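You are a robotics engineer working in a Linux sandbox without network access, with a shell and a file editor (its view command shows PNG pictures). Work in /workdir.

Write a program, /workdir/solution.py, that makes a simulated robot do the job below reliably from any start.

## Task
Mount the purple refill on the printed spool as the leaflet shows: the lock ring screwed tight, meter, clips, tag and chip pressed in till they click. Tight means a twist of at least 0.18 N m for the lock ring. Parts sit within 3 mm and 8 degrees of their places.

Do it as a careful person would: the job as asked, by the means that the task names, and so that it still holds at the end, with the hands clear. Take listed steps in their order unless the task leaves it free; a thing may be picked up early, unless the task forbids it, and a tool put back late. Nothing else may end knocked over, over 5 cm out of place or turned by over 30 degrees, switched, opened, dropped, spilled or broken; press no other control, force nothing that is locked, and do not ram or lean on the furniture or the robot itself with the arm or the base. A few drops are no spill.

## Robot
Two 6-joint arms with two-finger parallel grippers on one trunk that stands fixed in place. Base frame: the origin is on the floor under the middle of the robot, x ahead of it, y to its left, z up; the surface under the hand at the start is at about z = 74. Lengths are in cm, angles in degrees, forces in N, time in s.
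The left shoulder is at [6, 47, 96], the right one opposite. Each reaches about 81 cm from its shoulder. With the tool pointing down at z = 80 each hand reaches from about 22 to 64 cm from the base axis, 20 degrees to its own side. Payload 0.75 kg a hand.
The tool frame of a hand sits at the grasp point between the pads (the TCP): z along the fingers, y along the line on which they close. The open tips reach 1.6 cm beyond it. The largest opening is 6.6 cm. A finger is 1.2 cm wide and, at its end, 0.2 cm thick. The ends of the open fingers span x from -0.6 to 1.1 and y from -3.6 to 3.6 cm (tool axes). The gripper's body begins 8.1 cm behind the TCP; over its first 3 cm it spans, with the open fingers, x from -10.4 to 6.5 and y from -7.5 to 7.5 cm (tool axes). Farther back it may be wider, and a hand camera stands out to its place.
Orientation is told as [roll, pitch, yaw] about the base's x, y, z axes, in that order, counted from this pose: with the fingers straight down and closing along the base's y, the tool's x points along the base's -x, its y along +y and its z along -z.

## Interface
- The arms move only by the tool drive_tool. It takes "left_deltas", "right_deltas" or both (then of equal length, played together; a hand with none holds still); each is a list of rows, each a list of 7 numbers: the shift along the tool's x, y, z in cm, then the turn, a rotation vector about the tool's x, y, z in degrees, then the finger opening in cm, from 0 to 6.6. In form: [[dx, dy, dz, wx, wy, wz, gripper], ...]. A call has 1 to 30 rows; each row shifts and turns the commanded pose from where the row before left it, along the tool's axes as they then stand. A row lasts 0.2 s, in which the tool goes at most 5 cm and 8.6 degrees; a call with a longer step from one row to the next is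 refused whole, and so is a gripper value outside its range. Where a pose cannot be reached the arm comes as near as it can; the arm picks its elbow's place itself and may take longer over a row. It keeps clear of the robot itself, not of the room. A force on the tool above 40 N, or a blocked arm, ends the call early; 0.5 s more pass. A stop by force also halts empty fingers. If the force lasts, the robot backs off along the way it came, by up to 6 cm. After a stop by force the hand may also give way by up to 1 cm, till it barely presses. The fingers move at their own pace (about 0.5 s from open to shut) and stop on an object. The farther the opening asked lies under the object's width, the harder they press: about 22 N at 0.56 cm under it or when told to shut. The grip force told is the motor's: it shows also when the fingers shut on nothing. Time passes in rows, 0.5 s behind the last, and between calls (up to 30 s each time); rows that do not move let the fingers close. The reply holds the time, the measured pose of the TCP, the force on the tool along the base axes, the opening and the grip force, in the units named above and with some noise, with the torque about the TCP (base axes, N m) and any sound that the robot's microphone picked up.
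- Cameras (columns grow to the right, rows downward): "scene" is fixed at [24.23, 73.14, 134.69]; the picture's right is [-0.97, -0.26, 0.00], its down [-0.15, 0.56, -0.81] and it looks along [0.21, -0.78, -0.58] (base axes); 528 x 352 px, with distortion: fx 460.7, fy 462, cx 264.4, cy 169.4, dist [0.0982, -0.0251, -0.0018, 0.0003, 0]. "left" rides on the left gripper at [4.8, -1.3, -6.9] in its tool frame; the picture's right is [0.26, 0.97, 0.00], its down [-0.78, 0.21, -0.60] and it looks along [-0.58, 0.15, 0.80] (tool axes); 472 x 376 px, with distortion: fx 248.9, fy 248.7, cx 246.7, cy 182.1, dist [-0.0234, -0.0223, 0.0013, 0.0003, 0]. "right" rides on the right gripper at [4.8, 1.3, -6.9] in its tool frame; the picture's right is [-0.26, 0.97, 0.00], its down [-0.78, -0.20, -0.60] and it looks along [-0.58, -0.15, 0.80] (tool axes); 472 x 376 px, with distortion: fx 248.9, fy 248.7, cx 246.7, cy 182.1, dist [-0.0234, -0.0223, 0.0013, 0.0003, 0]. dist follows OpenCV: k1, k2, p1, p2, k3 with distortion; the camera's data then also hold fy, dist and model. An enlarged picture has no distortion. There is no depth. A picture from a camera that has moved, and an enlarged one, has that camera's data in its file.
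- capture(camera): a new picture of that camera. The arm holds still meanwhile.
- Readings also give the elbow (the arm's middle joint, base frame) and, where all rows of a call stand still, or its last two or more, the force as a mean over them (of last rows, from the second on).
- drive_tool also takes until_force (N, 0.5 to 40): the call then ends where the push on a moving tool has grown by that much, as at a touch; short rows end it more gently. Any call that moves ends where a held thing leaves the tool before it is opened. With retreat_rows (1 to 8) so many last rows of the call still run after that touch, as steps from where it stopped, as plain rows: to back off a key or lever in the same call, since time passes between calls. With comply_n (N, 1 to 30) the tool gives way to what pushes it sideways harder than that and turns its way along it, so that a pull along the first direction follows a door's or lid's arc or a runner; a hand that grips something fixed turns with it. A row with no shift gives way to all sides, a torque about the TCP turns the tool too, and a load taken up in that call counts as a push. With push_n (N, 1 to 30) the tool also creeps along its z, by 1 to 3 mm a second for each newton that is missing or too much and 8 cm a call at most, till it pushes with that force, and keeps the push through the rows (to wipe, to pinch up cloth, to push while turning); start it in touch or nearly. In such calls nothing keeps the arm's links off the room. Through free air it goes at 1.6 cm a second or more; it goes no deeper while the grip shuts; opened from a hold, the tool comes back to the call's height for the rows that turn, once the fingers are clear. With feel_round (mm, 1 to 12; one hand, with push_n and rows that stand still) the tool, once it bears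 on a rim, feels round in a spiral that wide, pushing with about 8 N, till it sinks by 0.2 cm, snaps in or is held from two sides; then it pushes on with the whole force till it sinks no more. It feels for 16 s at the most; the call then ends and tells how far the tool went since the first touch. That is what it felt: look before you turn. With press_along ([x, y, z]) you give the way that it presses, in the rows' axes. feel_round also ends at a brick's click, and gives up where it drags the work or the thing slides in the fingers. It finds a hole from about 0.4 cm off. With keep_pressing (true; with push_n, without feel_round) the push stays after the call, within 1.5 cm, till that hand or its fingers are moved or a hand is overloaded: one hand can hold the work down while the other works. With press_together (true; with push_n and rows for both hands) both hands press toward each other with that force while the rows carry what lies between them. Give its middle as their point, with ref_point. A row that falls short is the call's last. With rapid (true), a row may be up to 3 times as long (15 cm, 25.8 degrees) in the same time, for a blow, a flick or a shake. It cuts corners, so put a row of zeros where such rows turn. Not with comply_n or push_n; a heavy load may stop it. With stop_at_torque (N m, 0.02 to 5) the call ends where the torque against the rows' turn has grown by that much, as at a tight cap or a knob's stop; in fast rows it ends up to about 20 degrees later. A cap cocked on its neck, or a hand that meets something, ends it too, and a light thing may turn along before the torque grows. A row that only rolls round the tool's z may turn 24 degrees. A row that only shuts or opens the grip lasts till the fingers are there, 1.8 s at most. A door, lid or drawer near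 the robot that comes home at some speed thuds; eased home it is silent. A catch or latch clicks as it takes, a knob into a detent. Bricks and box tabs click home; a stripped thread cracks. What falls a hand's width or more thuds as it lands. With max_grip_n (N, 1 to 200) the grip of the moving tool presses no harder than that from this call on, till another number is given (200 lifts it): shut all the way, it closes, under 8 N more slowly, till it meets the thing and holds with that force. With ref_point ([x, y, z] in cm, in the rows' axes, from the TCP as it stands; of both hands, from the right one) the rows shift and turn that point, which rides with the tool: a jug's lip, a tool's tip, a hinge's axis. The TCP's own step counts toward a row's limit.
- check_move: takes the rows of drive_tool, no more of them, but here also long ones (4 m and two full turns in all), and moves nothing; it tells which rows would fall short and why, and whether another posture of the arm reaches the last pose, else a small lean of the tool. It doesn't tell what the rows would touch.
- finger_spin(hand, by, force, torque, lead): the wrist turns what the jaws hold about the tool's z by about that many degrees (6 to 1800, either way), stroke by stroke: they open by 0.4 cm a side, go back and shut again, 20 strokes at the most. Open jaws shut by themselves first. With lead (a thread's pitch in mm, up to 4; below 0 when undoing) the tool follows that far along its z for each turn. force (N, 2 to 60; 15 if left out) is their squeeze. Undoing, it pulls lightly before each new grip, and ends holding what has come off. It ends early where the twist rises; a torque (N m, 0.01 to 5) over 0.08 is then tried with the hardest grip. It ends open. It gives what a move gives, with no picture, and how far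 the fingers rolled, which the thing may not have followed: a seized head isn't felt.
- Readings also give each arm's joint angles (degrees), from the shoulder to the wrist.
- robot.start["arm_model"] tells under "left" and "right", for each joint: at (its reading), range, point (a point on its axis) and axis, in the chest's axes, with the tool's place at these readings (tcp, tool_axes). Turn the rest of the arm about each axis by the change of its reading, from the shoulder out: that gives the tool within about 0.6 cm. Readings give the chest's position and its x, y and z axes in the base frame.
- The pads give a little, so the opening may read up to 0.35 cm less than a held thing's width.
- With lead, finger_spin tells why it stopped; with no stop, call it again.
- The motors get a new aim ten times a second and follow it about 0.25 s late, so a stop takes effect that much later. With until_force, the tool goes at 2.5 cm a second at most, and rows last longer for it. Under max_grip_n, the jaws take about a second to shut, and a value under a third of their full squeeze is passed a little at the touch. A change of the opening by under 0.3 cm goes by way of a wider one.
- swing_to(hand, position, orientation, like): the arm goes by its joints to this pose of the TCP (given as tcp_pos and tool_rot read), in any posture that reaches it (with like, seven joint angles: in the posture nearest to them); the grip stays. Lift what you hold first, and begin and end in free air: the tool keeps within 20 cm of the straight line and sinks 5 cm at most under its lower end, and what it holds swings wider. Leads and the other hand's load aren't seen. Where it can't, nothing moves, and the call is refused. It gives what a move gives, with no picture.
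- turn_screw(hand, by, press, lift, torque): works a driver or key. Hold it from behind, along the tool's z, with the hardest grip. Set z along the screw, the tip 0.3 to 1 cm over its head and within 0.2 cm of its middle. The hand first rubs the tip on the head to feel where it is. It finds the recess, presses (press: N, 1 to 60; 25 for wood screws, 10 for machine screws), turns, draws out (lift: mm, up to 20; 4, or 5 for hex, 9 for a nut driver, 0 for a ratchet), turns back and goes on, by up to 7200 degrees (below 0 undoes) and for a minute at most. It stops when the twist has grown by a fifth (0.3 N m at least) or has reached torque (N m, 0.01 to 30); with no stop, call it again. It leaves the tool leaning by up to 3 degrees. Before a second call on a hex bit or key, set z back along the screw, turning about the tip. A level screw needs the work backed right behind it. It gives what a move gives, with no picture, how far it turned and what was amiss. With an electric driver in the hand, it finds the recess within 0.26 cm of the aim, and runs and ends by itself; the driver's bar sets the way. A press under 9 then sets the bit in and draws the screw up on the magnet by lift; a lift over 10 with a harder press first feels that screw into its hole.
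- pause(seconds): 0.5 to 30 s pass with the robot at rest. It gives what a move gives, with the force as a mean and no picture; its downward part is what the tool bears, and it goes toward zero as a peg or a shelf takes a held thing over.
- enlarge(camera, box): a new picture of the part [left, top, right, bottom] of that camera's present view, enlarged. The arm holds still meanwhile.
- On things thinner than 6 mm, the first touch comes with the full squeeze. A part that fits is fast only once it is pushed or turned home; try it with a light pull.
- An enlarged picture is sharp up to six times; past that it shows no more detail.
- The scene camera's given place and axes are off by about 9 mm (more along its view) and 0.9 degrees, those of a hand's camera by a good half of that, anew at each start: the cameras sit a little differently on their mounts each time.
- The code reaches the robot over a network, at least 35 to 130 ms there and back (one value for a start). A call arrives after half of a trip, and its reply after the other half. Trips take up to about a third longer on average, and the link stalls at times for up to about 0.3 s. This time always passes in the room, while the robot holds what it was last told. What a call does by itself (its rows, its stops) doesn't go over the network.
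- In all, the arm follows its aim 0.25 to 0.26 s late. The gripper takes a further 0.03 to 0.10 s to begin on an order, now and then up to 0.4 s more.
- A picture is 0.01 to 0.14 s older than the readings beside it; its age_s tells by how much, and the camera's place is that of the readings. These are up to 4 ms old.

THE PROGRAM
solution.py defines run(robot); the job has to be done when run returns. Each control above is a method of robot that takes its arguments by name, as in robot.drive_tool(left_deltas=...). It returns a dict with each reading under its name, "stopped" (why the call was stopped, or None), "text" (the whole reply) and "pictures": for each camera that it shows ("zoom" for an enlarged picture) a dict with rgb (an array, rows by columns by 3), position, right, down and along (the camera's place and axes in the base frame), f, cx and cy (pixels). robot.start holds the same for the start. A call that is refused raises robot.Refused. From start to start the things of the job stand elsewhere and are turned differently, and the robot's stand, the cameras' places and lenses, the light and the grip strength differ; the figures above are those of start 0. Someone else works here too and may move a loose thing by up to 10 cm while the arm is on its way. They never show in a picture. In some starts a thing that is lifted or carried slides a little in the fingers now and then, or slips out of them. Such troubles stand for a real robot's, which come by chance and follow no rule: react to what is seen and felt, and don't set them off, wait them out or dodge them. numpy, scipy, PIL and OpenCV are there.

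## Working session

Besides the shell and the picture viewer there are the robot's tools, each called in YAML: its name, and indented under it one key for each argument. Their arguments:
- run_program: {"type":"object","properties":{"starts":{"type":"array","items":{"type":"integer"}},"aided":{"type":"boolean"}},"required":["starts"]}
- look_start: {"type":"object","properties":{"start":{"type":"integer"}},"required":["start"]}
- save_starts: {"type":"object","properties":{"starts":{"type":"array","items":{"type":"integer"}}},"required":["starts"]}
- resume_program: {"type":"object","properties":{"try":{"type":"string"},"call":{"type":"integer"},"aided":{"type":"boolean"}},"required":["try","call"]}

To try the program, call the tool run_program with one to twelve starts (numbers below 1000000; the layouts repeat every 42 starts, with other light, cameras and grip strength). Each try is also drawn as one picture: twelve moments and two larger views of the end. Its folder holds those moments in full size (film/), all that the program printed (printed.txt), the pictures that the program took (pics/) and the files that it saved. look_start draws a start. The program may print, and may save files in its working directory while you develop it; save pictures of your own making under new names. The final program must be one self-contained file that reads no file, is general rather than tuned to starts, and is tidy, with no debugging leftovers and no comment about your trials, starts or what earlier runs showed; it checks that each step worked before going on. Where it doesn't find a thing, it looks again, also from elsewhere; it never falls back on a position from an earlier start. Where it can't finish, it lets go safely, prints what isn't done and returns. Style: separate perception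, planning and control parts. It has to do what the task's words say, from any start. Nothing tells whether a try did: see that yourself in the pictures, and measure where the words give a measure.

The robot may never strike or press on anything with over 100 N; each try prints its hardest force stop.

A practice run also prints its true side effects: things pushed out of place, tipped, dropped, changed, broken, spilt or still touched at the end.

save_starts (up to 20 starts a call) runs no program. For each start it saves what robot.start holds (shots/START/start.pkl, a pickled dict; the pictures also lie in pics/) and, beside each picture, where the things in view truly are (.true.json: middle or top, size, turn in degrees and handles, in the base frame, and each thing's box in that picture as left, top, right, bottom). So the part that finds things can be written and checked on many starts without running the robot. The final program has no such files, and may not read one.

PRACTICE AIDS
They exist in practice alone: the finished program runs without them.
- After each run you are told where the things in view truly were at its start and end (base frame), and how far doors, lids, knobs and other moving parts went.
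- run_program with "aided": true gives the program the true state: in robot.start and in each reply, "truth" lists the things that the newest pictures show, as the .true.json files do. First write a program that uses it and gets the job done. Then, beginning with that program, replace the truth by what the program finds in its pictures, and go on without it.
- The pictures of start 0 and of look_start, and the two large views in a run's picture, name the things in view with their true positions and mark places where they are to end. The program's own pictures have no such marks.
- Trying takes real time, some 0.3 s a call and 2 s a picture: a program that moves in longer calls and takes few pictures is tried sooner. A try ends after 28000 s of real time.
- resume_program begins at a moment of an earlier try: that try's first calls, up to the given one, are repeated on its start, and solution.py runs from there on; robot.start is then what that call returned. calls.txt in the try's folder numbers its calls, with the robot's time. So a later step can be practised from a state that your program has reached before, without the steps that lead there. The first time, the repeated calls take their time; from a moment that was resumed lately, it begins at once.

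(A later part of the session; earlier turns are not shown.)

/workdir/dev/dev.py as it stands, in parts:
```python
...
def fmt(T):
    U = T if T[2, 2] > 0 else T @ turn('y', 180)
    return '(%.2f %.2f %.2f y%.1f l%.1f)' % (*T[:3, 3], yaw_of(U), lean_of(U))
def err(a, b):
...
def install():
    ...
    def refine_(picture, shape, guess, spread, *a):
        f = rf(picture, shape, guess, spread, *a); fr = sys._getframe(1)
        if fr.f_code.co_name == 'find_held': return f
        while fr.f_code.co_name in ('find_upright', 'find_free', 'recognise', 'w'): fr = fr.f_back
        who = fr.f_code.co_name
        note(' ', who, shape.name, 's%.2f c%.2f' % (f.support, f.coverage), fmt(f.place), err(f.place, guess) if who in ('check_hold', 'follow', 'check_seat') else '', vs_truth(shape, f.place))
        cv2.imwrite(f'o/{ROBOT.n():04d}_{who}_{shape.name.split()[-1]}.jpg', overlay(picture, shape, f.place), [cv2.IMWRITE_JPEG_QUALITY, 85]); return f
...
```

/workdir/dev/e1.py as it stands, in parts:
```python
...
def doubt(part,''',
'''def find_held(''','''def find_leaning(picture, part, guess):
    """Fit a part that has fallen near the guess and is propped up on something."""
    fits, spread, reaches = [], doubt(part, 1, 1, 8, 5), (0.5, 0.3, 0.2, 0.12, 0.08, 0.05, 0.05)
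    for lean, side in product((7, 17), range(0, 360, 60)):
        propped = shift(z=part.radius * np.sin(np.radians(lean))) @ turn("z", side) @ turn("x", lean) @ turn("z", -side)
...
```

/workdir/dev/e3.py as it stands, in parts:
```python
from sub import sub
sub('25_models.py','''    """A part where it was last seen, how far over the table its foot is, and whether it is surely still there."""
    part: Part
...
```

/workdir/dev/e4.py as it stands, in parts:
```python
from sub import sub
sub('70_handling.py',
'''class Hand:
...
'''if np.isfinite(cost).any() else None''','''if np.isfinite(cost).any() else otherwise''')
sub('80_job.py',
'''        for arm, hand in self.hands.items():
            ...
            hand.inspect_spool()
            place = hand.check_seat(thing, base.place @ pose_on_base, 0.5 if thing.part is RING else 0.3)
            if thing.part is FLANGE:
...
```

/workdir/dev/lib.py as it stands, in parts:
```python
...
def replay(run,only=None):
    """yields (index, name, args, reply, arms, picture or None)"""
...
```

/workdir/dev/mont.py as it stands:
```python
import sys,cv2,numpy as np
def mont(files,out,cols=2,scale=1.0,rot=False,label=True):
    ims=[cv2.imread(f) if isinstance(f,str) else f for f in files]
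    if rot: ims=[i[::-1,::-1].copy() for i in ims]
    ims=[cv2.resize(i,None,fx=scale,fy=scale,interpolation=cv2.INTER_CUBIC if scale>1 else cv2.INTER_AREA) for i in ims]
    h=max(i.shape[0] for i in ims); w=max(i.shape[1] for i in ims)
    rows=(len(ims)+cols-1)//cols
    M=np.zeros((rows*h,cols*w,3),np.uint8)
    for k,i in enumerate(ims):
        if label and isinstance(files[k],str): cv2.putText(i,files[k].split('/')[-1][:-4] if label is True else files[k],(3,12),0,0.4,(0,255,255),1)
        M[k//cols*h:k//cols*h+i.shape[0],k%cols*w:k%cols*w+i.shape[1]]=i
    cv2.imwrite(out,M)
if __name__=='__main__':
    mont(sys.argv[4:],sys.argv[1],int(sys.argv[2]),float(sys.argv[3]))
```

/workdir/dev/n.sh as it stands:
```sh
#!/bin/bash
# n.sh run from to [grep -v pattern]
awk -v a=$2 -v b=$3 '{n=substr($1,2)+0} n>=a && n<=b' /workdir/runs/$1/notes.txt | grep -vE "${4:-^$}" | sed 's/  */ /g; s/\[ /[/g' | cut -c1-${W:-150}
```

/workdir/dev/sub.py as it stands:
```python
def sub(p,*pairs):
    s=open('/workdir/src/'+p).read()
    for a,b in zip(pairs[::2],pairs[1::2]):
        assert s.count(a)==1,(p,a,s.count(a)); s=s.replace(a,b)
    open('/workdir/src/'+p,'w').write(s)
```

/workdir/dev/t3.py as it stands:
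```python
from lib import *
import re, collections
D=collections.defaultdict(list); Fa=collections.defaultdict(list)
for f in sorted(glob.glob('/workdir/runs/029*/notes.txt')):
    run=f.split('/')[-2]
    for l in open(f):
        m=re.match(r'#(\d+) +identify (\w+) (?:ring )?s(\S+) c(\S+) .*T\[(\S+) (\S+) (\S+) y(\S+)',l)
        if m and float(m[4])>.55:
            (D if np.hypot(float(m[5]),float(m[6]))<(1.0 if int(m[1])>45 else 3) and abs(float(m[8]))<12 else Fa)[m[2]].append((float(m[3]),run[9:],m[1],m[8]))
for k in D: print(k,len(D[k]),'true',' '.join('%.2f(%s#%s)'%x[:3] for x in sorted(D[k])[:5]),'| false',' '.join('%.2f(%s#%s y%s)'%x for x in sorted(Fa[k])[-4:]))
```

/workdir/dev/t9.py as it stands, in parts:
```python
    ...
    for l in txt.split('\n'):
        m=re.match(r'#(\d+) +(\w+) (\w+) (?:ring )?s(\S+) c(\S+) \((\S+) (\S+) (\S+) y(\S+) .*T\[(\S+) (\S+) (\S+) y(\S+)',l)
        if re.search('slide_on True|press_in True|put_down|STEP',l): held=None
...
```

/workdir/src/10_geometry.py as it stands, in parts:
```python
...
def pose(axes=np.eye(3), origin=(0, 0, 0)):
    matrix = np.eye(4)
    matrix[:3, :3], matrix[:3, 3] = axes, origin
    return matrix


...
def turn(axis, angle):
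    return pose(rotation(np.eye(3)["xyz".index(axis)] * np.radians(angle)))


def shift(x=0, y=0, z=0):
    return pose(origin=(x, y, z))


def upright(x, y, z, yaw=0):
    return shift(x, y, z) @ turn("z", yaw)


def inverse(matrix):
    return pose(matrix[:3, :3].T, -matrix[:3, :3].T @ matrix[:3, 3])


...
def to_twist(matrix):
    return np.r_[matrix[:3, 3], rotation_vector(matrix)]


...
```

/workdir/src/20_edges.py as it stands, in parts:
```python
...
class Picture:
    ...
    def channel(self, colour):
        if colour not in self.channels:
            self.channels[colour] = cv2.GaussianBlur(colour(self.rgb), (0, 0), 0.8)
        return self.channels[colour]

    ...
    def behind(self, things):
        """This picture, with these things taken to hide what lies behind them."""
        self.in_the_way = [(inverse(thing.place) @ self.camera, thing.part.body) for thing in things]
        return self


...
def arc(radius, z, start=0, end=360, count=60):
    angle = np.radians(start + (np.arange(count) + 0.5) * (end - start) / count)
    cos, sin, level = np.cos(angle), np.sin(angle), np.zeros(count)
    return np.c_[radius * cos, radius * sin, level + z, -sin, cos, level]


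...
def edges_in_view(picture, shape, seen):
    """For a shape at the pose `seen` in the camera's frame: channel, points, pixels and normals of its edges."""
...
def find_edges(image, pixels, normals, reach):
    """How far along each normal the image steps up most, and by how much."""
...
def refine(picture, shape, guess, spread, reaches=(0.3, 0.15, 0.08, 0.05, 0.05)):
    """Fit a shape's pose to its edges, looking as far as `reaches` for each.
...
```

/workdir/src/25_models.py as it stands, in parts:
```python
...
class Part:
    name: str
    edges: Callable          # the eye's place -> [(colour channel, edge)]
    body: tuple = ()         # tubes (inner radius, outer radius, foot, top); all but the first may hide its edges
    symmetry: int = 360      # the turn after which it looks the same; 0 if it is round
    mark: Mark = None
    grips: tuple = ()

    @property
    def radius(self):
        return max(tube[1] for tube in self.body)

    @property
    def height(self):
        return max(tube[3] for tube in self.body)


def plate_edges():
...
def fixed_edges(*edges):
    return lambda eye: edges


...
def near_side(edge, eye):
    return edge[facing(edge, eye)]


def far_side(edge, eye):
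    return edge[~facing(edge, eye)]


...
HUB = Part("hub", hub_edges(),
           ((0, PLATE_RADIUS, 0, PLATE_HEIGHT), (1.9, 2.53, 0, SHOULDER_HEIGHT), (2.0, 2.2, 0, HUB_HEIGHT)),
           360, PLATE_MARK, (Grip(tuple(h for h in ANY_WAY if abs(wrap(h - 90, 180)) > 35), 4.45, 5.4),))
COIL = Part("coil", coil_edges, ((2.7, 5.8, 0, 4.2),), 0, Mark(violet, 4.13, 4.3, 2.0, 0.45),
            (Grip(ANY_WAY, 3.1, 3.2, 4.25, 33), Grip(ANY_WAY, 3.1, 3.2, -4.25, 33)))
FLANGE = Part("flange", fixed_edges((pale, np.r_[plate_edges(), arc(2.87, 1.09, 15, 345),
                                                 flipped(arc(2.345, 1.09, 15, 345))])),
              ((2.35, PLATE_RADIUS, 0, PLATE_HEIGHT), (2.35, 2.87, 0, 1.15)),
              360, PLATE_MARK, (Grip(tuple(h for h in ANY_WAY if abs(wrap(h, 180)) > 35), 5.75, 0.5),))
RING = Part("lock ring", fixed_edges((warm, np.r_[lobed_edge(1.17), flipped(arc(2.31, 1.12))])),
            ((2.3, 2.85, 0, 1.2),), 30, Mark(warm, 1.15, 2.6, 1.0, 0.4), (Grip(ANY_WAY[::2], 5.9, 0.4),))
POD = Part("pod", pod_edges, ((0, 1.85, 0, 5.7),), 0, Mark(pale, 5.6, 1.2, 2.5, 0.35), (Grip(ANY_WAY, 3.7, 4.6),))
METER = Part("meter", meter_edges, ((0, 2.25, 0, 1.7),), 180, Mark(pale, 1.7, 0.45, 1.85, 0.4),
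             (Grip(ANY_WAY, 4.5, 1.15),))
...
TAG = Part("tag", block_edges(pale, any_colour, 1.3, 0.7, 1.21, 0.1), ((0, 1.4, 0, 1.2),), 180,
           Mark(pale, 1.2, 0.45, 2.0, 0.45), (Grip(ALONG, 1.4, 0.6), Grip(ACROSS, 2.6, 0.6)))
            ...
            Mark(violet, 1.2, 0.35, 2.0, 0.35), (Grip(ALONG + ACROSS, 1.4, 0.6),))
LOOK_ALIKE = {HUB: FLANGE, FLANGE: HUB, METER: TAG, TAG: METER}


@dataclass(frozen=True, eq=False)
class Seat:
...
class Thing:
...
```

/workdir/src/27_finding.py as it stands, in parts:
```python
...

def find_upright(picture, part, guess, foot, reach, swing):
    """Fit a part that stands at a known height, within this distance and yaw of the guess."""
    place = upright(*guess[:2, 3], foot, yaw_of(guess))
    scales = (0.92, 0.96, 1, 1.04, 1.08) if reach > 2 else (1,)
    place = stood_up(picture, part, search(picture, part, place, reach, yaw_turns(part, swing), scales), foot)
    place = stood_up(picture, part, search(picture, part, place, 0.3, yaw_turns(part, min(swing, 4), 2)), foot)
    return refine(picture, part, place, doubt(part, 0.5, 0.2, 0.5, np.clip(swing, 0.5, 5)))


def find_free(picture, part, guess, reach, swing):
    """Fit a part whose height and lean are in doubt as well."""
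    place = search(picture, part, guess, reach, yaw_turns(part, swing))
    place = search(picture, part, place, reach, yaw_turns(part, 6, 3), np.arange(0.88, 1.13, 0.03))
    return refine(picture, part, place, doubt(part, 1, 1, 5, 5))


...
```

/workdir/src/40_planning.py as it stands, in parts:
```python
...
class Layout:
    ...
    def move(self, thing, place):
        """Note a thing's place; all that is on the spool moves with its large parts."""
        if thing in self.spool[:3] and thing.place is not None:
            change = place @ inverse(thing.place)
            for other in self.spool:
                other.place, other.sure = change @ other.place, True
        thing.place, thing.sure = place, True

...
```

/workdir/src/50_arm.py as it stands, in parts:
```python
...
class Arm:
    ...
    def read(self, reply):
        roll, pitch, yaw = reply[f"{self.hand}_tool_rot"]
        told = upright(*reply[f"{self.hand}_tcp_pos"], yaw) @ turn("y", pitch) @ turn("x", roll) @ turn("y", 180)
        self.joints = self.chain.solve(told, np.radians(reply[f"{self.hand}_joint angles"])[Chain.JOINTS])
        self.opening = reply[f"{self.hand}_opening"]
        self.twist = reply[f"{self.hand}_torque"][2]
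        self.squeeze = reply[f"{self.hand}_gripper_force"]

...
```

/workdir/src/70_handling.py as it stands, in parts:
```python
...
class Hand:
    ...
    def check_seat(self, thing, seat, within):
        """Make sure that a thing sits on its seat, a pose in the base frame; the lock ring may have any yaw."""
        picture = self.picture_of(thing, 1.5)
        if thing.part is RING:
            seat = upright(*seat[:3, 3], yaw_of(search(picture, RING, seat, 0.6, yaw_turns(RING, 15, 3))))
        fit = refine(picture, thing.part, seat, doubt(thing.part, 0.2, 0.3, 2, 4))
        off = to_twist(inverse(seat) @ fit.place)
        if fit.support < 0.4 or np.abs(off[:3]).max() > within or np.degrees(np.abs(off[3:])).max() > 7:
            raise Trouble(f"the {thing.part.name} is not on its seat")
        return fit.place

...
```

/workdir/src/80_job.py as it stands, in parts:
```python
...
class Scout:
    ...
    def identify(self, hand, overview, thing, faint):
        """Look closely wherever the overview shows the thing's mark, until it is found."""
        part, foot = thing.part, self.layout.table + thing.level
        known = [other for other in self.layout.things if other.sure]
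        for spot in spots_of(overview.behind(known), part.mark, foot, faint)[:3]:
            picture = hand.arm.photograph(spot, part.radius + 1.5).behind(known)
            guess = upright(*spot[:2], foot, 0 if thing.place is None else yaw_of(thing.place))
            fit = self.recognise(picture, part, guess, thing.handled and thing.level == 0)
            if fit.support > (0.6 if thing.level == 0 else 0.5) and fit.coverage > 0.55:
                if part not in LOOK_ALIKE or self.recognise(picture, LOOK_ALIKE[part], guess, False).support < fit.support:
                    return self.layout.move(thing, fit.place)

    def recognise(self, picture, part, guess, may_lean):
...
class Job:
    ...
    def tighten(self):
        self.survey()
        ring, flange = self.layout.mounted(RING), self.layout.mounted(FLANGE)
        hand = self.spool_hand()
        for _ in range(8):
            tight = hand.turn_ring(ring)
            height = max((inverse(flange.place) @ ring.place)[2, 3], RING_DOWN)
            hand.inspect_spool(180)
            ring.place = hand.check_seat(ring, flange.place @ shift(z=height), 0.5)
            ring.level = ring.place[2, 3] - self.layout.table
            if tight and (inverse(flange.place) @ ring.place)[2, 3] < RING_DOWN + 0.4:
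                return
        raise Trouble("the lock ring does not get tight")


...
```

View /tmp/m.png

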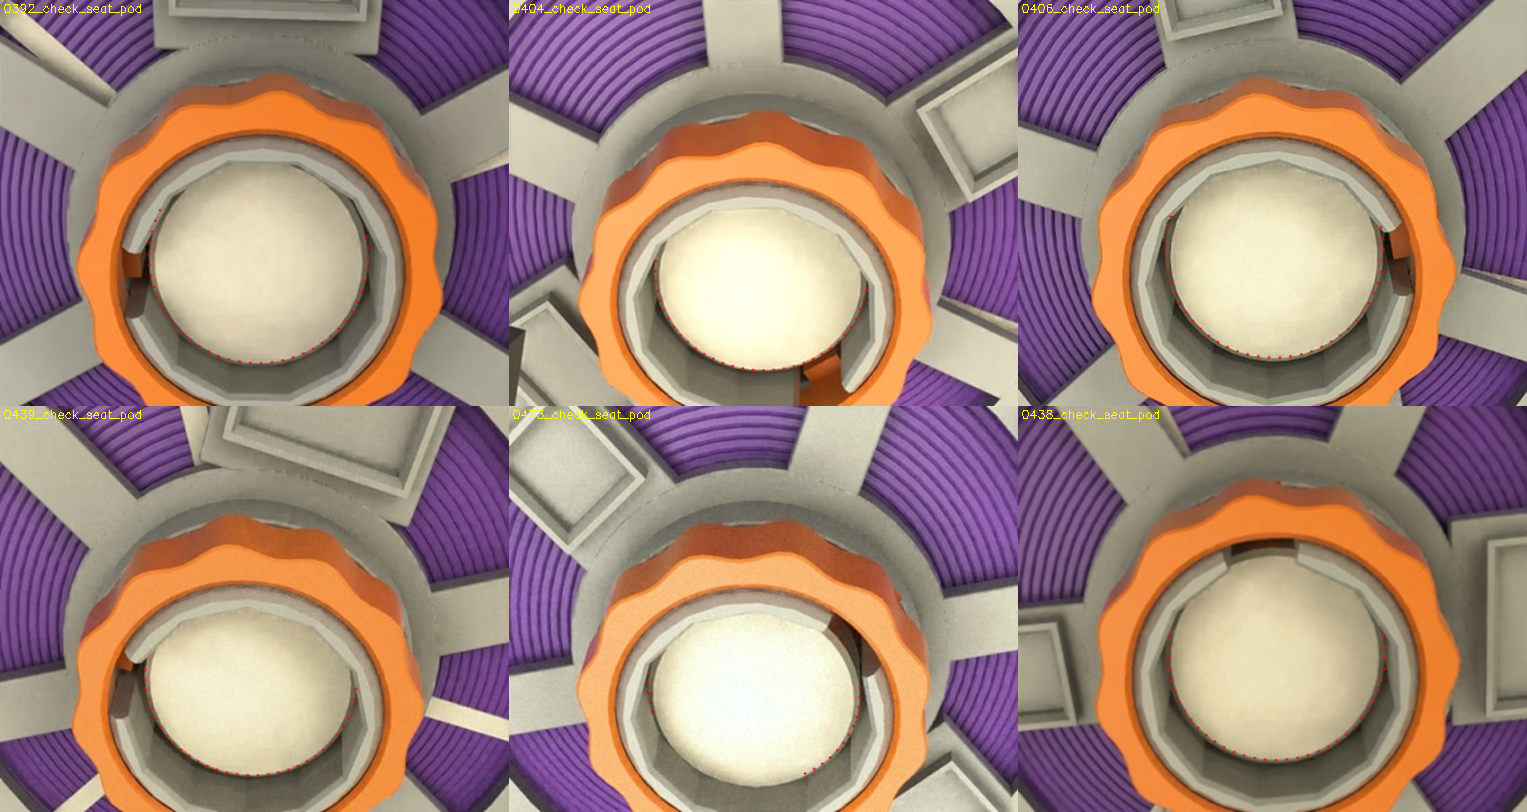

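```bash
cd /workdir/dev && cat > t10.py <<'E'
from lib import *
import re
for f in sorted(glob.glob('/workdir/runs/029*/notes.txt')):
    run=f.split('/')[-2]; txt=open(f).read(); last={}; item=None
    for l in txt.split('\n'):
        m=re.match(r'#(\d+) +(\w+) (\w+) (?:ring )?s(\S+) c(\S+) \((\S+) (\S+) (\S+) y(\S+) ',l)
        if not m: continue
        X=upright(*map(float,m.group(6,7,8,9))); last[m[3]]=X
        if m[2]=='check_seat' and m[3]=='pod': item=int(m[1]); break
    if not item: continue
    for i,n,k,r,arms,p in replay(run,{item}):
        fl=last['flange']; th=[Thing(HUB,fl@shift(z=-4.6)),Thing(FLANGE,fl),Thing(RING,fl@shift(z=1.25)),Thing(COIL,fl@shift(z=-4.25))]
        p.behind(th); fit=refine(p,POD,fl@shift(z=-4.2),doubt(POD,.2,.3,2,4)); print(run,'%.2f %.2f'%(fit.support,fit.coverage),to_twist(inverse(fl@shift(z=-4.2))@fit.place)[:3])
        seen=inverse(p.camera)@fit.place
        for c,pts,px,nr in edges_in_view(p,POD,seen):
            miss,st=find_edges(p.channel(c),px,nr,5)
            print('  miss',np.round(miss).astype(int)); print('  str ',np.round(st).astype(int)); print('  z',np.unique(pts[:,2]), p.focal/seen[2,3])
E
python t10.py 2>&1 | head -40
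```

```text
029_start11 0.66 0.45 [ 0.01  0.03 -0.09]
  miss [ 0  0  4  4  3  3  2  2  1  1  1  0  0  0  0  0  0  0  0  0  0  1  1  1  2  2  3  3 -1  4  5  0  0  0  1  5  1  0]
  str  [34 34 27 31  0 26 25 25 25 28 28 29 24 24 28 31 28 26 26 23 23 21 22 22 26 26  0 26 22  0  0 17 21 19 13  0 23 29]
  z [5.57] 44.930248063026056
029_start14 0.62 0.36 [ 0.01  0.05 -0.1 ]
  miss [0 0 0 3 3 4 4 0 0 4 4 3 3 2 2 2 1 1 0 0 0 0 0 0 0 0 0 0 0 0 0]
  str  [38 36 34  0 31 28 26 20 19 36  0 36 33 37 35 39 35 34 39 40 40 44 46 50 49 48 46 45 46 53 49]
  z [5.57] 44.88435796460966
029_start16 0.63 0.42 [ 0.02  0.01 -0.1 ]
  miss [ 6  6  5  4  4  3  2  2  2  1  1  0  0  0  0  0  0 -1  0  0  0  0  0  1  1  1  2  2  2  3  4  4  0  0  1]
  str  [ 0  0 38 33  0  0 39  0 40 39 37 36 38 37 37 36 34 26 25 30 34 35  0 29 29 29 33 28 31 29 36  0 21 23 17]
  z [5.57] 44.6035453978047
029_start17 0.56 0.37 [-0.01 -0.03 -0.04]
  miss [0 0 5 4 3 3 3 2 2 1 1 0 0 0 0 0 0 0 0 0 0 1 1 1 2 2 3 3 3 4 5 5]
  str  [ 0 28 34  0  0  0 30 32 34 37  0 38 39 39 38 39 41 41 36 35 32 32 25 23  0 24 25 25 24 27 24 24]
  z [5.57] 44.61550965620648
029_start18 0.62 0.20 [-0.07 -0.03 -0.04]
  miss [ 5  5  4  3 -1  0  0  1  2  2  3  3  4  5  0  0  0]
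  str  [ 0  0  0  0 32 33 35 31 31 31 32 30 32  0 26 29 31]
  z [5.57] 44.95373666211399
029_start19 0.53 0.40 [ 0.04 -0.02 -0.17]
  miss [ 4  3  3  2  2  1  1  1  0  0  0  0 -1  0  0 -1  0  0  0  0  0  1  1  1 -1 -1  3  3  4  5  0  6  6  2]
  str  [22 22 22  0  0 27 28 24 22 23 22 26 26 24 23 22 22 21 21 24 24 22 19  0 19  0  0 21  0 21 13 20  0  7]
  z [5.57] 44.76493162688165
029_start2 0.88 0.28 [-0.02  0.04 -0.04]
  miss [0 0 0 0 0 0 0 0 0 0 0 0 0 0 0 0 0 0 0 4 0 0 0 0]
  str  [ 0 31 34 36 34 35 35 35 32 30 30 29 26 26 17 20 19 18 18 23 25 30 31  0]
  z [5.57] 44.687198089137596
029_start20 0.50 0.24 [0.05 0.12 0.11]
  miss [0 0 0 0 0 0 0 0 1 2 2 2 3 3 4 4 5 6 6 1 5]
  str  [22 20 20 18 20 19  0 20 20 16 20  0 19 17  0  0 18  0  0  7  0]
  z [5.57] 45.139547985437126
029_start4 0.70 0.26 [-0.07 -0.01 -0.  ]
  miss [ 0  0  1  2  0  0  0  0  0  0  0  0  1  1  2  2  3  3  4  4 -1  0]
  str  [17 16 19 14 17 19 19 21 20 19 18 20 21 20 19 20 21 19  0 23 17 20]
  z [5.57] 45.32941657837206
029_start6 0.63 0.41 [ 0.04 -0.04 -0.1 ]
  miss [ 0  0  4  3  3  2  2  1  1  1  1  0  0  0  0  0  0  0  0  0  0  1  1  1  2  2  3  3 -1  4  5  0  6  6  1]
  str  [31 35 35  0  0 32  0 31 27 30 29 32 28 26 32 28 24 31 28 26 22 24 23 22 25 24 25 23 20 24 23 15  0  0 35]
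  z [5.57] 44.69636978608205
```

```bash
cd /workdir/dev && cat > t10.py <<'E'
from lib import *
import re, collections
D=collections.defaultdict(list)
variants={f'{r} {z}':replace(POD,edges=(lambda r,z:lambda eye:[(pale,np.r_[arc(r,z),near_side(arc(1.85,.1),eye)])])(r,z)) for r,z in ((1.85,5.57),(1.82,5.62),(1.8,5.65),(1.78,5.68),(1.76,5.7))}
for r in (1.8,1.78,1.76):
    variants[f'split {r}']=replace(POD,edges=(lambda r:lambda eye:[(pale,np.r_[near_side(arc(1.85,5.57),eye),far_side(arc(r,5.68),eye),near_side(arc(1.85,.1),eye)])])(r))
for f in sorted(glob.glob('/workdir/runs/029*/notes.txt')):
    run=f.split('/')[-2]; txt=open(f).read(); last={}; items={}
    for l in txt.split('\n'):
        m=re.match(r'#(\d+) +(\w+) (\w+) (?:ring )?s(\S+) c(\S+) \((\S+) (\S+) (\S+) y(\S+) ',l)
        if not m: continue
        X=upright(*map(float,m.group(6,7,8,9))); last[m[3]]=X
        if m[3]=='pod' and (m[2] in('check_seat','locate') or m[2]=='identify' and float(m[4])>.6 and int(m[1])>45): items[int(m[1])]=(m[2],X,last.get('flange'))
    for i,n,k,r,arms,p in replay(run,set(items)):
        who,X,fl=items[i]
        for name,V in variants.items():
            if who=='check_seat':
                th=[Thing(HUB,fl@shift(z=-4.6)),Thing(FLANGE,fl),Thing(RING,fl@shift(z=1.25)),Thing(COIL,fl@shift(z=-4.25))]
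                p.behind(th); G=fl@shift(z=-4.2); fit=refine(p,V,G,doubt(POD,.2,.3,2,4))
            else: G=X; fit=refine(p,V,X,doubt(POD,.5,.2,.5,5))
            D[who,name].append([fit.support,*(fit.place[:3,3]-G[:3,3])])
for k,v in sorted(D.items()):
    v=np.array(v); print(k,len(v),np.percentile(v[:,0],[0,10,50]),'dxy',np.hypot(v[:,1],v[:,2]).mean().round(3),'dz',np.percentile(v[:,3],[0,50,100]))
E
python t10.py 2>&1 | head -40
```

```text
('check_seat', '1.76 5.7') 11 [0.73 0.85 0.93] dxy 0.082 dz [-0.22 -0.18 -0.13]
('check_seat', '1.78 5.68') 11 [0.67 0.69 0.9 ] dxy 0.097 dz [-0.41 -0.34  0.06]
('check_seat', '1.8 5.65') 11 [0.48 0.59 0.71] dxy 0.066 dz [-0.4  -0.08 -0.01]
('check_seat', '1.82 5.62') 11 [0.33 0.47 0.68] dxy 0.054 dz [-0.22 -0.07  0.07]
('check_seat', '1.85 5.57') 11 [0.5  0.53 0.63] dxy 0.054 dz [-0.21 -0.09  0.11]
('check_seat', 'split 1.76') 11 [0.56 0.71 0.93] dxy 0.078 dz [-0.18 -0.15 -0.07]
('check_seat', 'split 1.78') 11 [0.45 0.68 0.79] dxy 0.081 dz [-0.37 -0.18  0.06]
('check_seat', 'split 1.8') 11 [0.57 0.58 0.76] dxy 0.057 dz [-0.23 -0.09  0.03]
('identify', '1.76 5.7') 22 [0.56 0.64 0.68] dxy 0.029 dz [-0.12  0.08  0.25]
('identify', '1.78 5.68') 22 [0.51 0.62 0.67] dxy 0.027 dz [-0.15  0.02  0.12]
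('identify', '1.8 5.65') 22 [0.48 0.5  0.55] dxy 0.018 dz [-0.09 -0.    0.1 ]
('identify', '1.82 5.62') 22 [0.56 0.67 0.8 ] dxy 0.036 dz [-0.07  0.15  0.34]
('identify', '1.85 5.57') 22 [0.86 0.89 0.93] dxy 0.006 dz [-0.04 -0.    0.02]
('identify', 'split 1.76') 22 [0.52 0.55 0.74] dxy 0.025 dz [-0.05  0.06  0.21]
('identify', 'split 1.78') 22 [0.66 0.68 0.78] dxy 0.029 dz [-0.11  0.07  0.29]
('identify', 'split 1.8') 22 [0.74 0.75 0.81] dxy 0.032 dz [-0.2  -0.01  0.21]
('locate', '1.76 5.7') 24 [0.06 0.63 0.66] dxy 0.057 dz [-0.08  0.05  0.36]
('locate', '1.78 5.68') 24 [0.05 0.5  0.67] dxy 0.062 dz [-0.07  0.21  0.31]
('locate', '1.8 5.65') 24 [0.06 0.73 0.9 ] dxy 0.03 dz [-0.03  0.17  0.22]
('locate', '1.82 5.62') 24 [0.04 0.83 0.91] dxy 0.021 dz [0.02 0.1  0.13]
('locate', '1.85 5.57') 24 [0.06 0.91 0.94] dxy 0.008 dz [-0.01  0.    0.01]
('locate', 'split 1.76') 24 [0.06 0.71 0.76] dxy 0.016 dz [-0.04  0.08  0.11]
('locate', 'split 1.78') 24 [0.06 0.72 0.78] dxy 0.011 dz [-0.08  0.04  0.06]
('locate', 'split 1.8') 24 [0.05 0.74 0.8 ] dxy 0.015 dz [-0.11 -0.01  0.03]
```

```bash
cd /workdir && dev/n.sh 029_start6 66 80; python dev/t3.py 2>/dev/null || (cd dev; python t3.py); python dev/mont.py /tmp/m.png 3 0.8 runs/029_start6/o/0073* $(ls runs/029_start12/o/*identify_ring* runs/029_start2/o/*identify_ring* | head -7)
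```

```text
#67 identify flange s0.92 c0.98 (48.97 -8.52 73.96 y-133.5 l0.2) T[-0.53 0.38 -0.04 y0 tilt0]
#67 identify hub s0.67 c0.86 (48.97 -8.53 73.95 y-133.6 l0.3) T[-2.41 -20.32 -0.05 y-50 tilt0]
#68 identify coil s0.85 c1.00 (47.81 30.91 73.82 y0.0 l0.4) T[-0.88 0.52 -0.18 y0 tilt0]
#73 identify meter s0.64 c0.60 (32.08 2.86 73.98 y-29.7 l0.0) T[2.28 -30.94 -0.02 y-83 tilt0]
#73 identify tag s0.00 c0.00 (32.33 2.52 73.95 y-39.0 l0.0) T[-0.27 0.32 -0.05 y-9 tilt0]
hub 26 true 0.56(19#451) 0.65(18#431) 0.77(18#412) 0.78(2#4) 0.79(2#52) | false 0.67(6#67 y-50) 0.68(16#7 y170) 0.69(16#66 y169) 0.73(6#4 y179)
flange 27 true 0.59(19#451) 0.62(6#418) 0.66(18#431) 0.72(18#412) 0.74(12#187) | false 0.58(19#57 y152) 0.76(12#68 y1) 0.84(4#4 y1) 0.86(4#6 y1)
lock 23 true 0.46(12#879) 0.50(12#312) 0.51(12#512) 0.53(12#715) 0.57(2#54) | false 
meter 22 true 0.80(19#60) 0.82(12#1074) 0.82(12#305) 0.84(4#79) 0.87(18#395) | false 0.57(6#57 y-83) 0.58(16#59 y73) 0.58(16#61 y73) 0.64(6#73 y-83)
pod 21 true 0.88(17#73) 0.89(12#506) 0.90(16#73) 0.90(17#191) 0.91(20#74) | false 
tag 23 true 0.72(6#61) 0.74(6#422) 0.75(2#58) 0.78(12#710) 0.81(14#73) | false 0.56(16#60 y-74) 0.58(2#56 y13) 0.58(6#421 y84) 0.64(14#71 y-85)
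clip 46 true 0.62(17#75) 0.67(12#513) 0.68(12#121) 0.69(12#1082) 0.69(12#875) | false 
chip 23 true 0.65(4#74) 0.69(12#1078) 0.69(12#712) 0.69(20#92) 0.71(20#245) | false 0.19(18#401 y-45) 0.27(18#400 y14) 0.42(18#402 y-2)
coil 39 true 0.02(12#606) 0.03(12#590) 0.04(12#1160) 0.04(12#1211) 0.04(12#1239) | false 0.13(12#1134 y0) 0.14(12#472 y0) 0.16(12#1247 y0) 0.85(6#68 y0)
```

View /tmp/m.png

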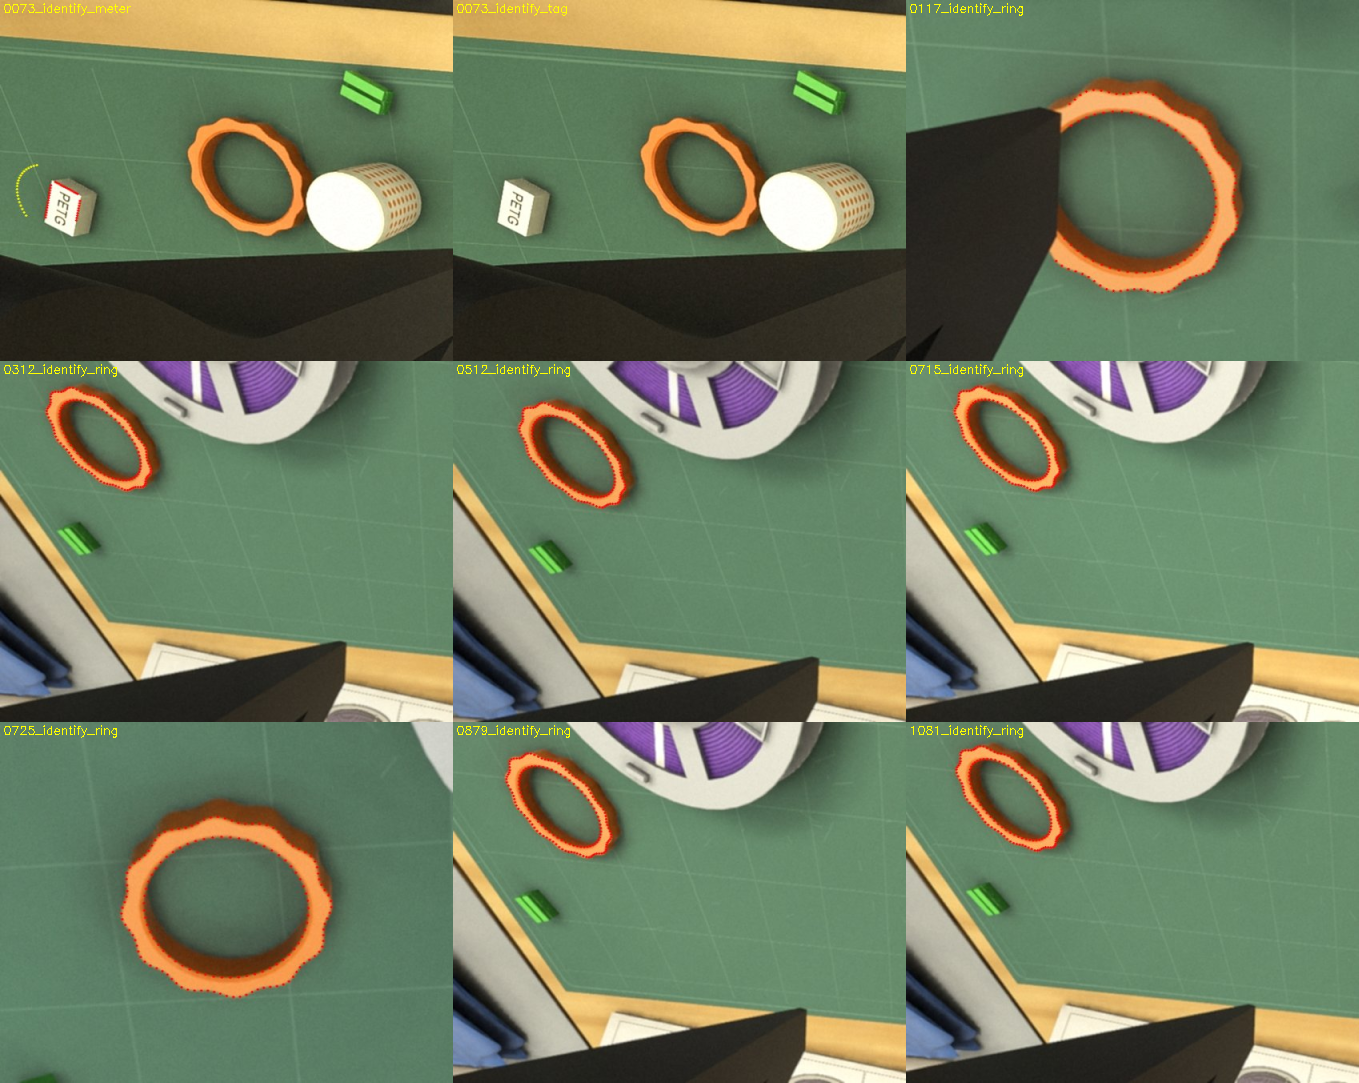

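```bash
cd /workdir && for r in 029_start16 029_start6 029_start4; do dev/n.sh $r 1 9 | grep identify; dev/n.sh $r 50 70 | grep -E "identify (hub|flange)"; echo; done; dev/n.sh 029_start19 448 455; dev/n.sh 029_start18 410 414;  dev/n.sh 029_start18 429 434
```

```text
#4 identify hub s0.87 c0.89 (46.14 11.38 73.32 y-87.0 l2.1) T[-1.23 0.22 -0.68 y1 tilt0]
#4 identify flange s0.54 c1.00 (46.13 11.38 73.35 y-87.0 l2.2) T[-2.55 17.69 -0.65 y-168 tilt0]
#7 identify flange s0.92 c0.96 (47.65 -6.38 73.78 y81.9 l2.5) T[-1.02 -0.07 -0.22 y1 tilt0]
#7 identify hub s0.68 c0.82 (47.66 -6.39 73.75 y81.9 l2.3) T[0.28 -17.52 -0.25 y170 tilt0]
#57 identify hub s0.90 c0.89 (47.83 11.44 74.02 y-87.9 l0.1) T[0.32 0.24 0.02 y0 tilt0]
#57 identify flange s0.57 c1.00 (47.81 11.44 74.05 y-87.9 l0.1) T[-0.89 17.74 0.05 y-169 tilt0]
#66 identify flange s0.93 c0.98 (48.74 -5.89 73.93 y80.8 l0.2) T[0.05 0.41 -0.07 y-0 tilt0]
#66 identify hub s0.69 c0.84 (48.74 -5.89 73.95 y80.8 l0.3) T[1.25 -17.10 -0.05 y169 tilt0]

#4 identify hub s0.73 c0.90 (51.87 9.95 74.02 y95.0 l2.6) T[0.34 -1.75 0.02 y179 tilt0]
#4 identify flange s0.53 c1.00 (51.85 9.95 74.04 y-85.0 l2.5) T[2.33 18.87 0.04 y49 tilt0]
#7 identify flange s0.91 c1.00 (49.72 -9.97 73.95 y-135.6 l2.3) T[0.20 -1.06 -0.05 y-2 tilt0]
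#7 identify hub s0.66 c0.88 (49.72 -9.97 73.93 y-135.7 l2.3) T[-1.80 -21.71 -0.07 y-52 tilt0]
#55 identify hub s0.91 c0.89 (50.81 12.25 73.97 y-83.2 l0.1) T[-0.59 0.45 -0.03 y1 tilt0]
#55 identify flange s0.57 c1.00 (50.82 12.25 73.96 y-83.2 l0.0) T[1.32 21.15 -0.04 y51 tilt0]
#67 identify flange s0.92 c0.98 (48.97 -8.52 73.96 y-133.5 l0.2) T[-0.53 0.38 -0.04 y0 tilt0]
#67 identify hub s0.67 c0.86 (48.97 -8.53 73.95 y-133.6 l0.3) T[-2.41 -20.32 -0.05 y-50 tilt0]

#4 identify hub s0.61 c0.88 (60.11 1.36 74.68 y-105.5 l3.9) T[7.43 -15.70 0.68 y-16 tilt0]
#4 identify flange s0.84 c0.99 (60.10 1.36 74.68 y-105.5 l3.8) T[2.47 2.13 0.68 y1 tilt0]
#5 identify hub s0.80 c0.88 (54.44 18.86 75.12 y-88.2 l4.1) T[1.75 1.79 1.12 y2 tilt0]
#5 identify flange s0.53 c0.99 (54.41 18.85 75.16 y-88.2 l3.9) T[-3.22 19.62 1.16 y19 tilt0]
#6 identify flange s0.86 c0.99 (60.09 1.37 74.68 y-105.5 l3.8) T[2.46 2.15 0.68 y1 tilt0]
#6 identify hub s0.61 c0.88 (60.10 1.37 74.67 y-105.5 l3.8) T[7.42 -15.69 0.67 y-16 tilt0]
#67 identify hub s0.84 c0.88 (52.32 16.61 73.91 y-89.8 l0.3) T[-0.18 -0.31 -0.09 y0 tilt0]
#67 identify flange s0.52 c0.99 (52.30 16.60 73.94 y-89.8 l0.1) T[-5.30 17.40 -0.06 y17 tilt0]
#68 identify flange s0.87 c0.99 (57.51 -1.08 73.89 y-107.2 l0.2) T[-0.09 -0.28 -0.11 y-0 tilt0]
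#68 identify hub s0.66 c0.88 (57.52 -1.09 73.87 y-107.1 l0.2) T[5.01 -17.99 -0.13 y-17 tilt0]

#451 identify flange s0.59 c0.98 (37.03 15.83 78.66 y155.4 l0.1) T[-0.17 0.03 0.06 y-1 tilt0]
#451 identify hub s0.56 c0.88 (37.03 15.83 78.66 y155.5 l0.1) T[-0.17 0.03 4.66 y-1 tilt0]
#452 identify meter s0.81 c0.49 (40.56 30.40 74.11 y19.5 l0.0) T[-0.14 0.00 0.11 y0 tilt0]
#453 identify meter s0.49 c1.00 (25.94 20.11 74.00 y-48.2 l0.1) T[-14.77 -10.29 0.00 y-67 tilt0]
#454 identify tag s0.50 c0.61 (40.75 30.71 74.10 y19.3 l0.0) T[14.65 10.51 0.10 y67 tilt0]
#455 identify tag s0.94 c1.00 (25.94 20.22 74.16 y-48.2 l0.1) T[-0.16 0.02 0.16 y-0 tilt0]
#455 identify meter s0.46 c1.00 (25.94 20.11 73.99 y-48.2 l0.1) T[-14.76 -10.29 -0.01 y-67 tilt0]
#412 identify flange s0.72 c0.66 (34.83 -3.03 78.52 y87.5 l0.1) T[-0.47 0.37 -0.08 y-0 tilt0]
#412 identify hub s0.77 c0.56 (34.83 -3.03 78.53 y87.5 l0.2) T[-0.46 0.36 4.53 y-0 tilt0]
#413 identify tag s0.89 c1.00 (39.44 -14.69 73.95 y24.8 l0.1) T[-0.57 0.41 -0.05 y-0 tilt0]
#413 identify meter s0.52 c1.00 (39.29 -14.67 73.79 y24.8 l0.2) T[7.39 -37.77 -0.21 y-3 tilt0]
#414 identify clip s0.79 c1.00 (32.41 -23.76 73.91 y-83.3 l0.2) T[-0.49 0.44 -0.09 y-0 tilt0]
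#431 identify flange s0.66 c1.00 (34.81 -3.23 78.36 y87.5 l0.2) T[-0.49 0.17 -0.24 y-0 tilt0]
#431 identify hub s0.65 c0.93 (34.81 -3.23 78.34 y87.5 l0.1) T[-0.50 0.17 4.34 y-0 tilt0]
#433 locate flange s0.95 c0.65 (34.88 -3.20 78.36 y87.4 l0.2) T[-0.42 0.20 -0.24 y-1 tilt0]
```

```bash
cd /workdir/dev && cat > e1.py <<'E'
from sub import sub
sub('25_models.py',
'''LOOK_ALIKE = {HUB: FLANGE, FLANGE: HUB, METER: TAG, TAG: METER}
''','''LOOK_ALIKE = {HUB: FLANGE, FLANGE: HUB, METER: TAG, TAG: METER}
LOOK_ON_SPOOL = {FLANGE: replace(FLANGE, edges=fixed_edges((pale, plate_edges()))),
                 POD: replace(POD, edges=fixed_edges((pale, arc(1.745, 5.7))))}
''',
'''    @property
    def middle(self):
''','''    @property
    def look(self):
        """The part's shape, without what the spool covers or shades of it."""
        return LOOK_ON_SPOOL.get(self.part, self.part) if self.level else self.part

    @property
    def middle(self):
''')
sub('27_finding.py',
'''def find_upright(picture''','''def refine_either_way(picture, part, place, spread, swing):
    """Refine a pose. A plate looks much the same after half a turn, so it is tried that way too if it may be so."""
    yaws = (0, 180) if min(swing, part.symmetry / 2) >= 180 else (0,)
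    return max((refine(picture, part, place @ turn("z", yaw), spread) for yaw in yaws), key=lambda fit: fit.support)


def find_upright(picture''',
'''    return refine(picture, part, place, doubt(part, 0.5, 0.2, 0.5, np.clip(swing, 0.5, 5)))''',
'''    return refine_either_way(picture, part, place, doubt(part, 0.5, 0.2, 0.5, np.clip(swing, 0.5, 5)), swing)''',
'''    return refine(picture, part, place, doubt(part, 1, 1, 5, 5))''',
'''    return refine_either_way(picture, part, place, doubt(part, 1, 1, 5, 5), swing)''')
sub('70_handling.py',
'''        fit = refine(picture, thing.part, seat, doubt(thing.part, 0.2, 0.3, 2, 4))''',
'''        fit = refine(picture, thing.look, seat, doubt(thing.part, 0.2, 0.3, 2, 4))''')
sub('80_job.py',
'''        part, foot = thing.part, self.layout.table + thing.level
''','''        part, foot = thing.look, self.layout.table + thing.level
''',
'''            if fit.support > (0.6 if thing.level == 0 else 0.5) and fit.coverage > 0.55:
                if part not in LOOK_ALIKE or self.recognise(picture, LOOK_ALIKE[part], guess, False).support < fit.support:
                    return self.layout.move(thing, fit.place)
''','''            if fit.support > 0.6 and fit.coverage > 0.55 and self.beats_look_alike(picture, part, guess, fit):
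                return self.layout.move(thing, fit.place)

    def beats_look_alike(self, picture, part, guess, fit):
        if part not in LOOK_ALIKE:
            return True
        rival = self.recognise(picture, LOOK_ALIKE[part], guess, False)
        return rival.coverage > 0.4 and rival.support < fit.support - 0.08
''',
'''        for _ in range(8):
            tight''','''        for _ in range(10):
            tight''')
E
python e1.py; sed -i "s/in ('find_upright', 'find_free', 'recognise', 'w')/in ('find_upright', 'find_free', 'recognise', 'w', 'refine_either_way', '<genexpr>', 'beats_look_alike')/" dev.py
cd /workdir; grep -h "identify coil" runs/029_start{2,4,6,8,11,14,16,17,18,19,20}/notes.txt runs/028*/notes.txt | cut -c1-110; grep -h "identify hub" runs/029*/notes.txt | awk '{print $4,$5}' | sort | head -50 | tr '\n' ';'
```

```text
#53   identify coil s0.65 c0.80 (47.47 20.86 73.92 y-0.0 l0.3)  T[-0.22 -0.14 -0.08 y0 tilt0]
#77   identify coil s0.70 c1.00 (50.69 33.76 73.83 y-0.0 l0.3)  T[-0.40 -0.13 -0.17 y0 tilt0]
#68   identify coil s0.85 c1.00 (47.81 30.91 73.82 y0.0 l0.4)  T[-0.88 0.52 -0.18 y0 tilt0]
#73   identify coil s0.68 c1.00 (56.98 17.25 73.77 y-0.0 l0.1)  T[-0.22 0.15 -0.23 y0 tilt0]
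#212   identify coil s0.48 c0.87 (37.21 4.17 74.09 y-74.8 l0.2)  T[-0.18 0.17 -0.31 y0 tilt0]
#238   identify coil s0.63 c0.90 (37.22 4.16 74.13 y-74.8 l0.1)  T[-0.18 0.15 -0.27 y0 tilt0]
#79   identify coil s0.79 c0.88 (47.14 36.19 73.80 y-0.0 l0.2)  T[0.05 0.40 -0.20 y0 tilt0]
#68   identify coil s0.71 c1.00 (51.34 16.94 74.09 y-0.0 l0.1)  T[0.44 -0.36 0.09 y0 tilt0]
#67   identify coil s0.76 c1.00 (52.77 31.03 74.00 y-0.0 l0.3)  T[0.18 0.52 -0.00 y0 tilt0]
#80   identify coil s0.85 c0.92 (49.46 34.68 73.86 y-0.0 l0.3)  T[-0.33 0.18 -0.14 y0 tilt0]
#189   identify coil s0.50 c1.00 (51.48 17.03 74.33 y-77.0 l0.1)  T[-0.12 -0.07 -0.07 y0 tilt0]
#198   identify coil s0.49 c1.00 (51.42 17.10 74.35 y-77.0 l0.0)  T[-0.18 0.00 -0.05 y0 tilt0]
#201   identify coil s0.56 c1.00 (51.46 17.15 74.22 y-77.0 l0.2)  T[-0.14 0.05 -0.18 y0 tilt0]
#64   identify coil s0.82 c0.95 (49.95 20.35 73.94 y0.0 l0.1)  T[-0.35 0.14 -0.06 y0 tilt0]
#68   identify coil s0.79 c1.00 (48.93 27.19 73.96 y-0.0 l0.3)  T[-0.26 -0.21 -0.04 y0 tilt0]
#72   identify coil s0.63 c1.00 (35.06 10.31 73.87 y0.0 l0.3)  T[0.07 0.42 -0.13 y0 tilt0]
#225   identify coil s0.52 c1.00 (48.01 20.97 74.31 y15.0 l0.2)  T[0.12 0.47 -0.09 y0 tilt0]
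#117   identify coil s0.60 c0.80 (48.97 21.71 73.97 y0.0 l0.3)  T[0.18 -0.18 -0.03 y0 tilt0]
#126   identify coil s0.67 c1.00 (48.73 21.84 73.90 y-0.0 l0.4)  T[-0.06 -0.05 -0.10 y0 tilt0]
#326   identify coil s0.47 c0.91 (36.78 -3.78 74.37 y-74.8 l0.2)  T[-0.01 0.12 -0.03 y0 tilt0]
#334   identify coil s0.58 c0.69 (36.89 -4.02 74.42 y-74.8 l0.0)  T[0.09 -0.12 0.02 y0 tilt0]
#539   identify coil s0.40 c0.90 (36.74 -3.92 74.21 y-74.8 l0.3)  T[-0.05 -0.02 -0.19 y0 tilt0]
#549   identify coil s0.67 c0.71 (36.98 -4.09 74.40 y-74.8 l0.0)  T[0.18 -0.19 0.00 y0 tilt0]
#755   identify coil s0.48 c0.91 (36.74 -3.78 74.34 y-74.8 l0.3)  T[-0.05 0.13 -0.06 y0 tilt0]
#765   identify coil s0.64 c0.71 (36.93 -4.00 74.43 y-74.8 l0.0)  T[0.13 -0.10 0.03 y0 tilt0]
#967   identify coil s0.53 c0.82 (36.86 -3.87 74.39 y-74.8 l0.1)  T[0.06 0.03 -0.01 y0 tilt0]
#1177   identify coil s0.44 c0.89 (36.70 -3.88 74.35 y-74.8 l0.2)  T[-0.10 0.02 -0.05 y0 tilt0]
#1185   identify coil s0.69 c0.67 (36.90 -4.01 74.44 y-74.8 l0.0)  T[0.10 -0.11 0.04 y0 tilt0]
#53   identify coil s0.66 c0.76 (47.69 20.90 74.09 y-0.0 l0.0)  T[-0.01 -0.10 0.09 y0 tilt0]
s0.09 c0.78;s0.45 c0.88;s0.47 c0.87;s0.53 c0.81;s0.53 c0.86;s0.56 c0.85;s0.56 c0.88;s0.57 c0.74;s0.57 c0.80;s0.57 c0.84;s0.57 c0.90;s0.57 c0.91;s0.57 c0.92;s0.58 c0.85;s0.58 c0.90;s0.59 c0.90;s0.61 c0.79;s0.61 c0.88;s0.61 c0.88;s0.61 c0.89;s0.62 c0.62;s0.63 c0.81;s0.64 c0.89;s0.65 c0.93;s0.66 c0.73;s0.66 c0.81;s0.66 c0.88;s0.66 c0.88;s0.67 c0.86;s0.68 c0.82;s0.69 c0.84;s0.73 c0.90;s0.77 c0.56;s0.78 c0.65;s0.79 c0.67;s0.79 c0.86;s0.80 c0.88;s0.81 c0.85;s0.82 c0.38;s0.82 c0.85;s0.82 c0.86;s0.82 c0.89;s0.84 c0.85;s0.84 c0.87;s0.84 c0.88;s0.84 c0.89;s0.85 c0.87;s0.85 c0.87;s0.85 c0.89;s0.85 c0.90;
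```

```bash
cd /workdir && python dev/mont.py /tmp/m.png 3 0.9 runs/029_start2/o/0053_identify_coil.jpg runs/029_start8/o/0073_identify_coil.jpg runs/029_start8/o/0212_identify_coil.jpg runs/029_start17/o/0189_identify_coil.jpg runs/029_start20/o/0072_identify_coil.jpg runs/029_start20/o/0225_identify_coil.jpg
```

```text
(no output)
```

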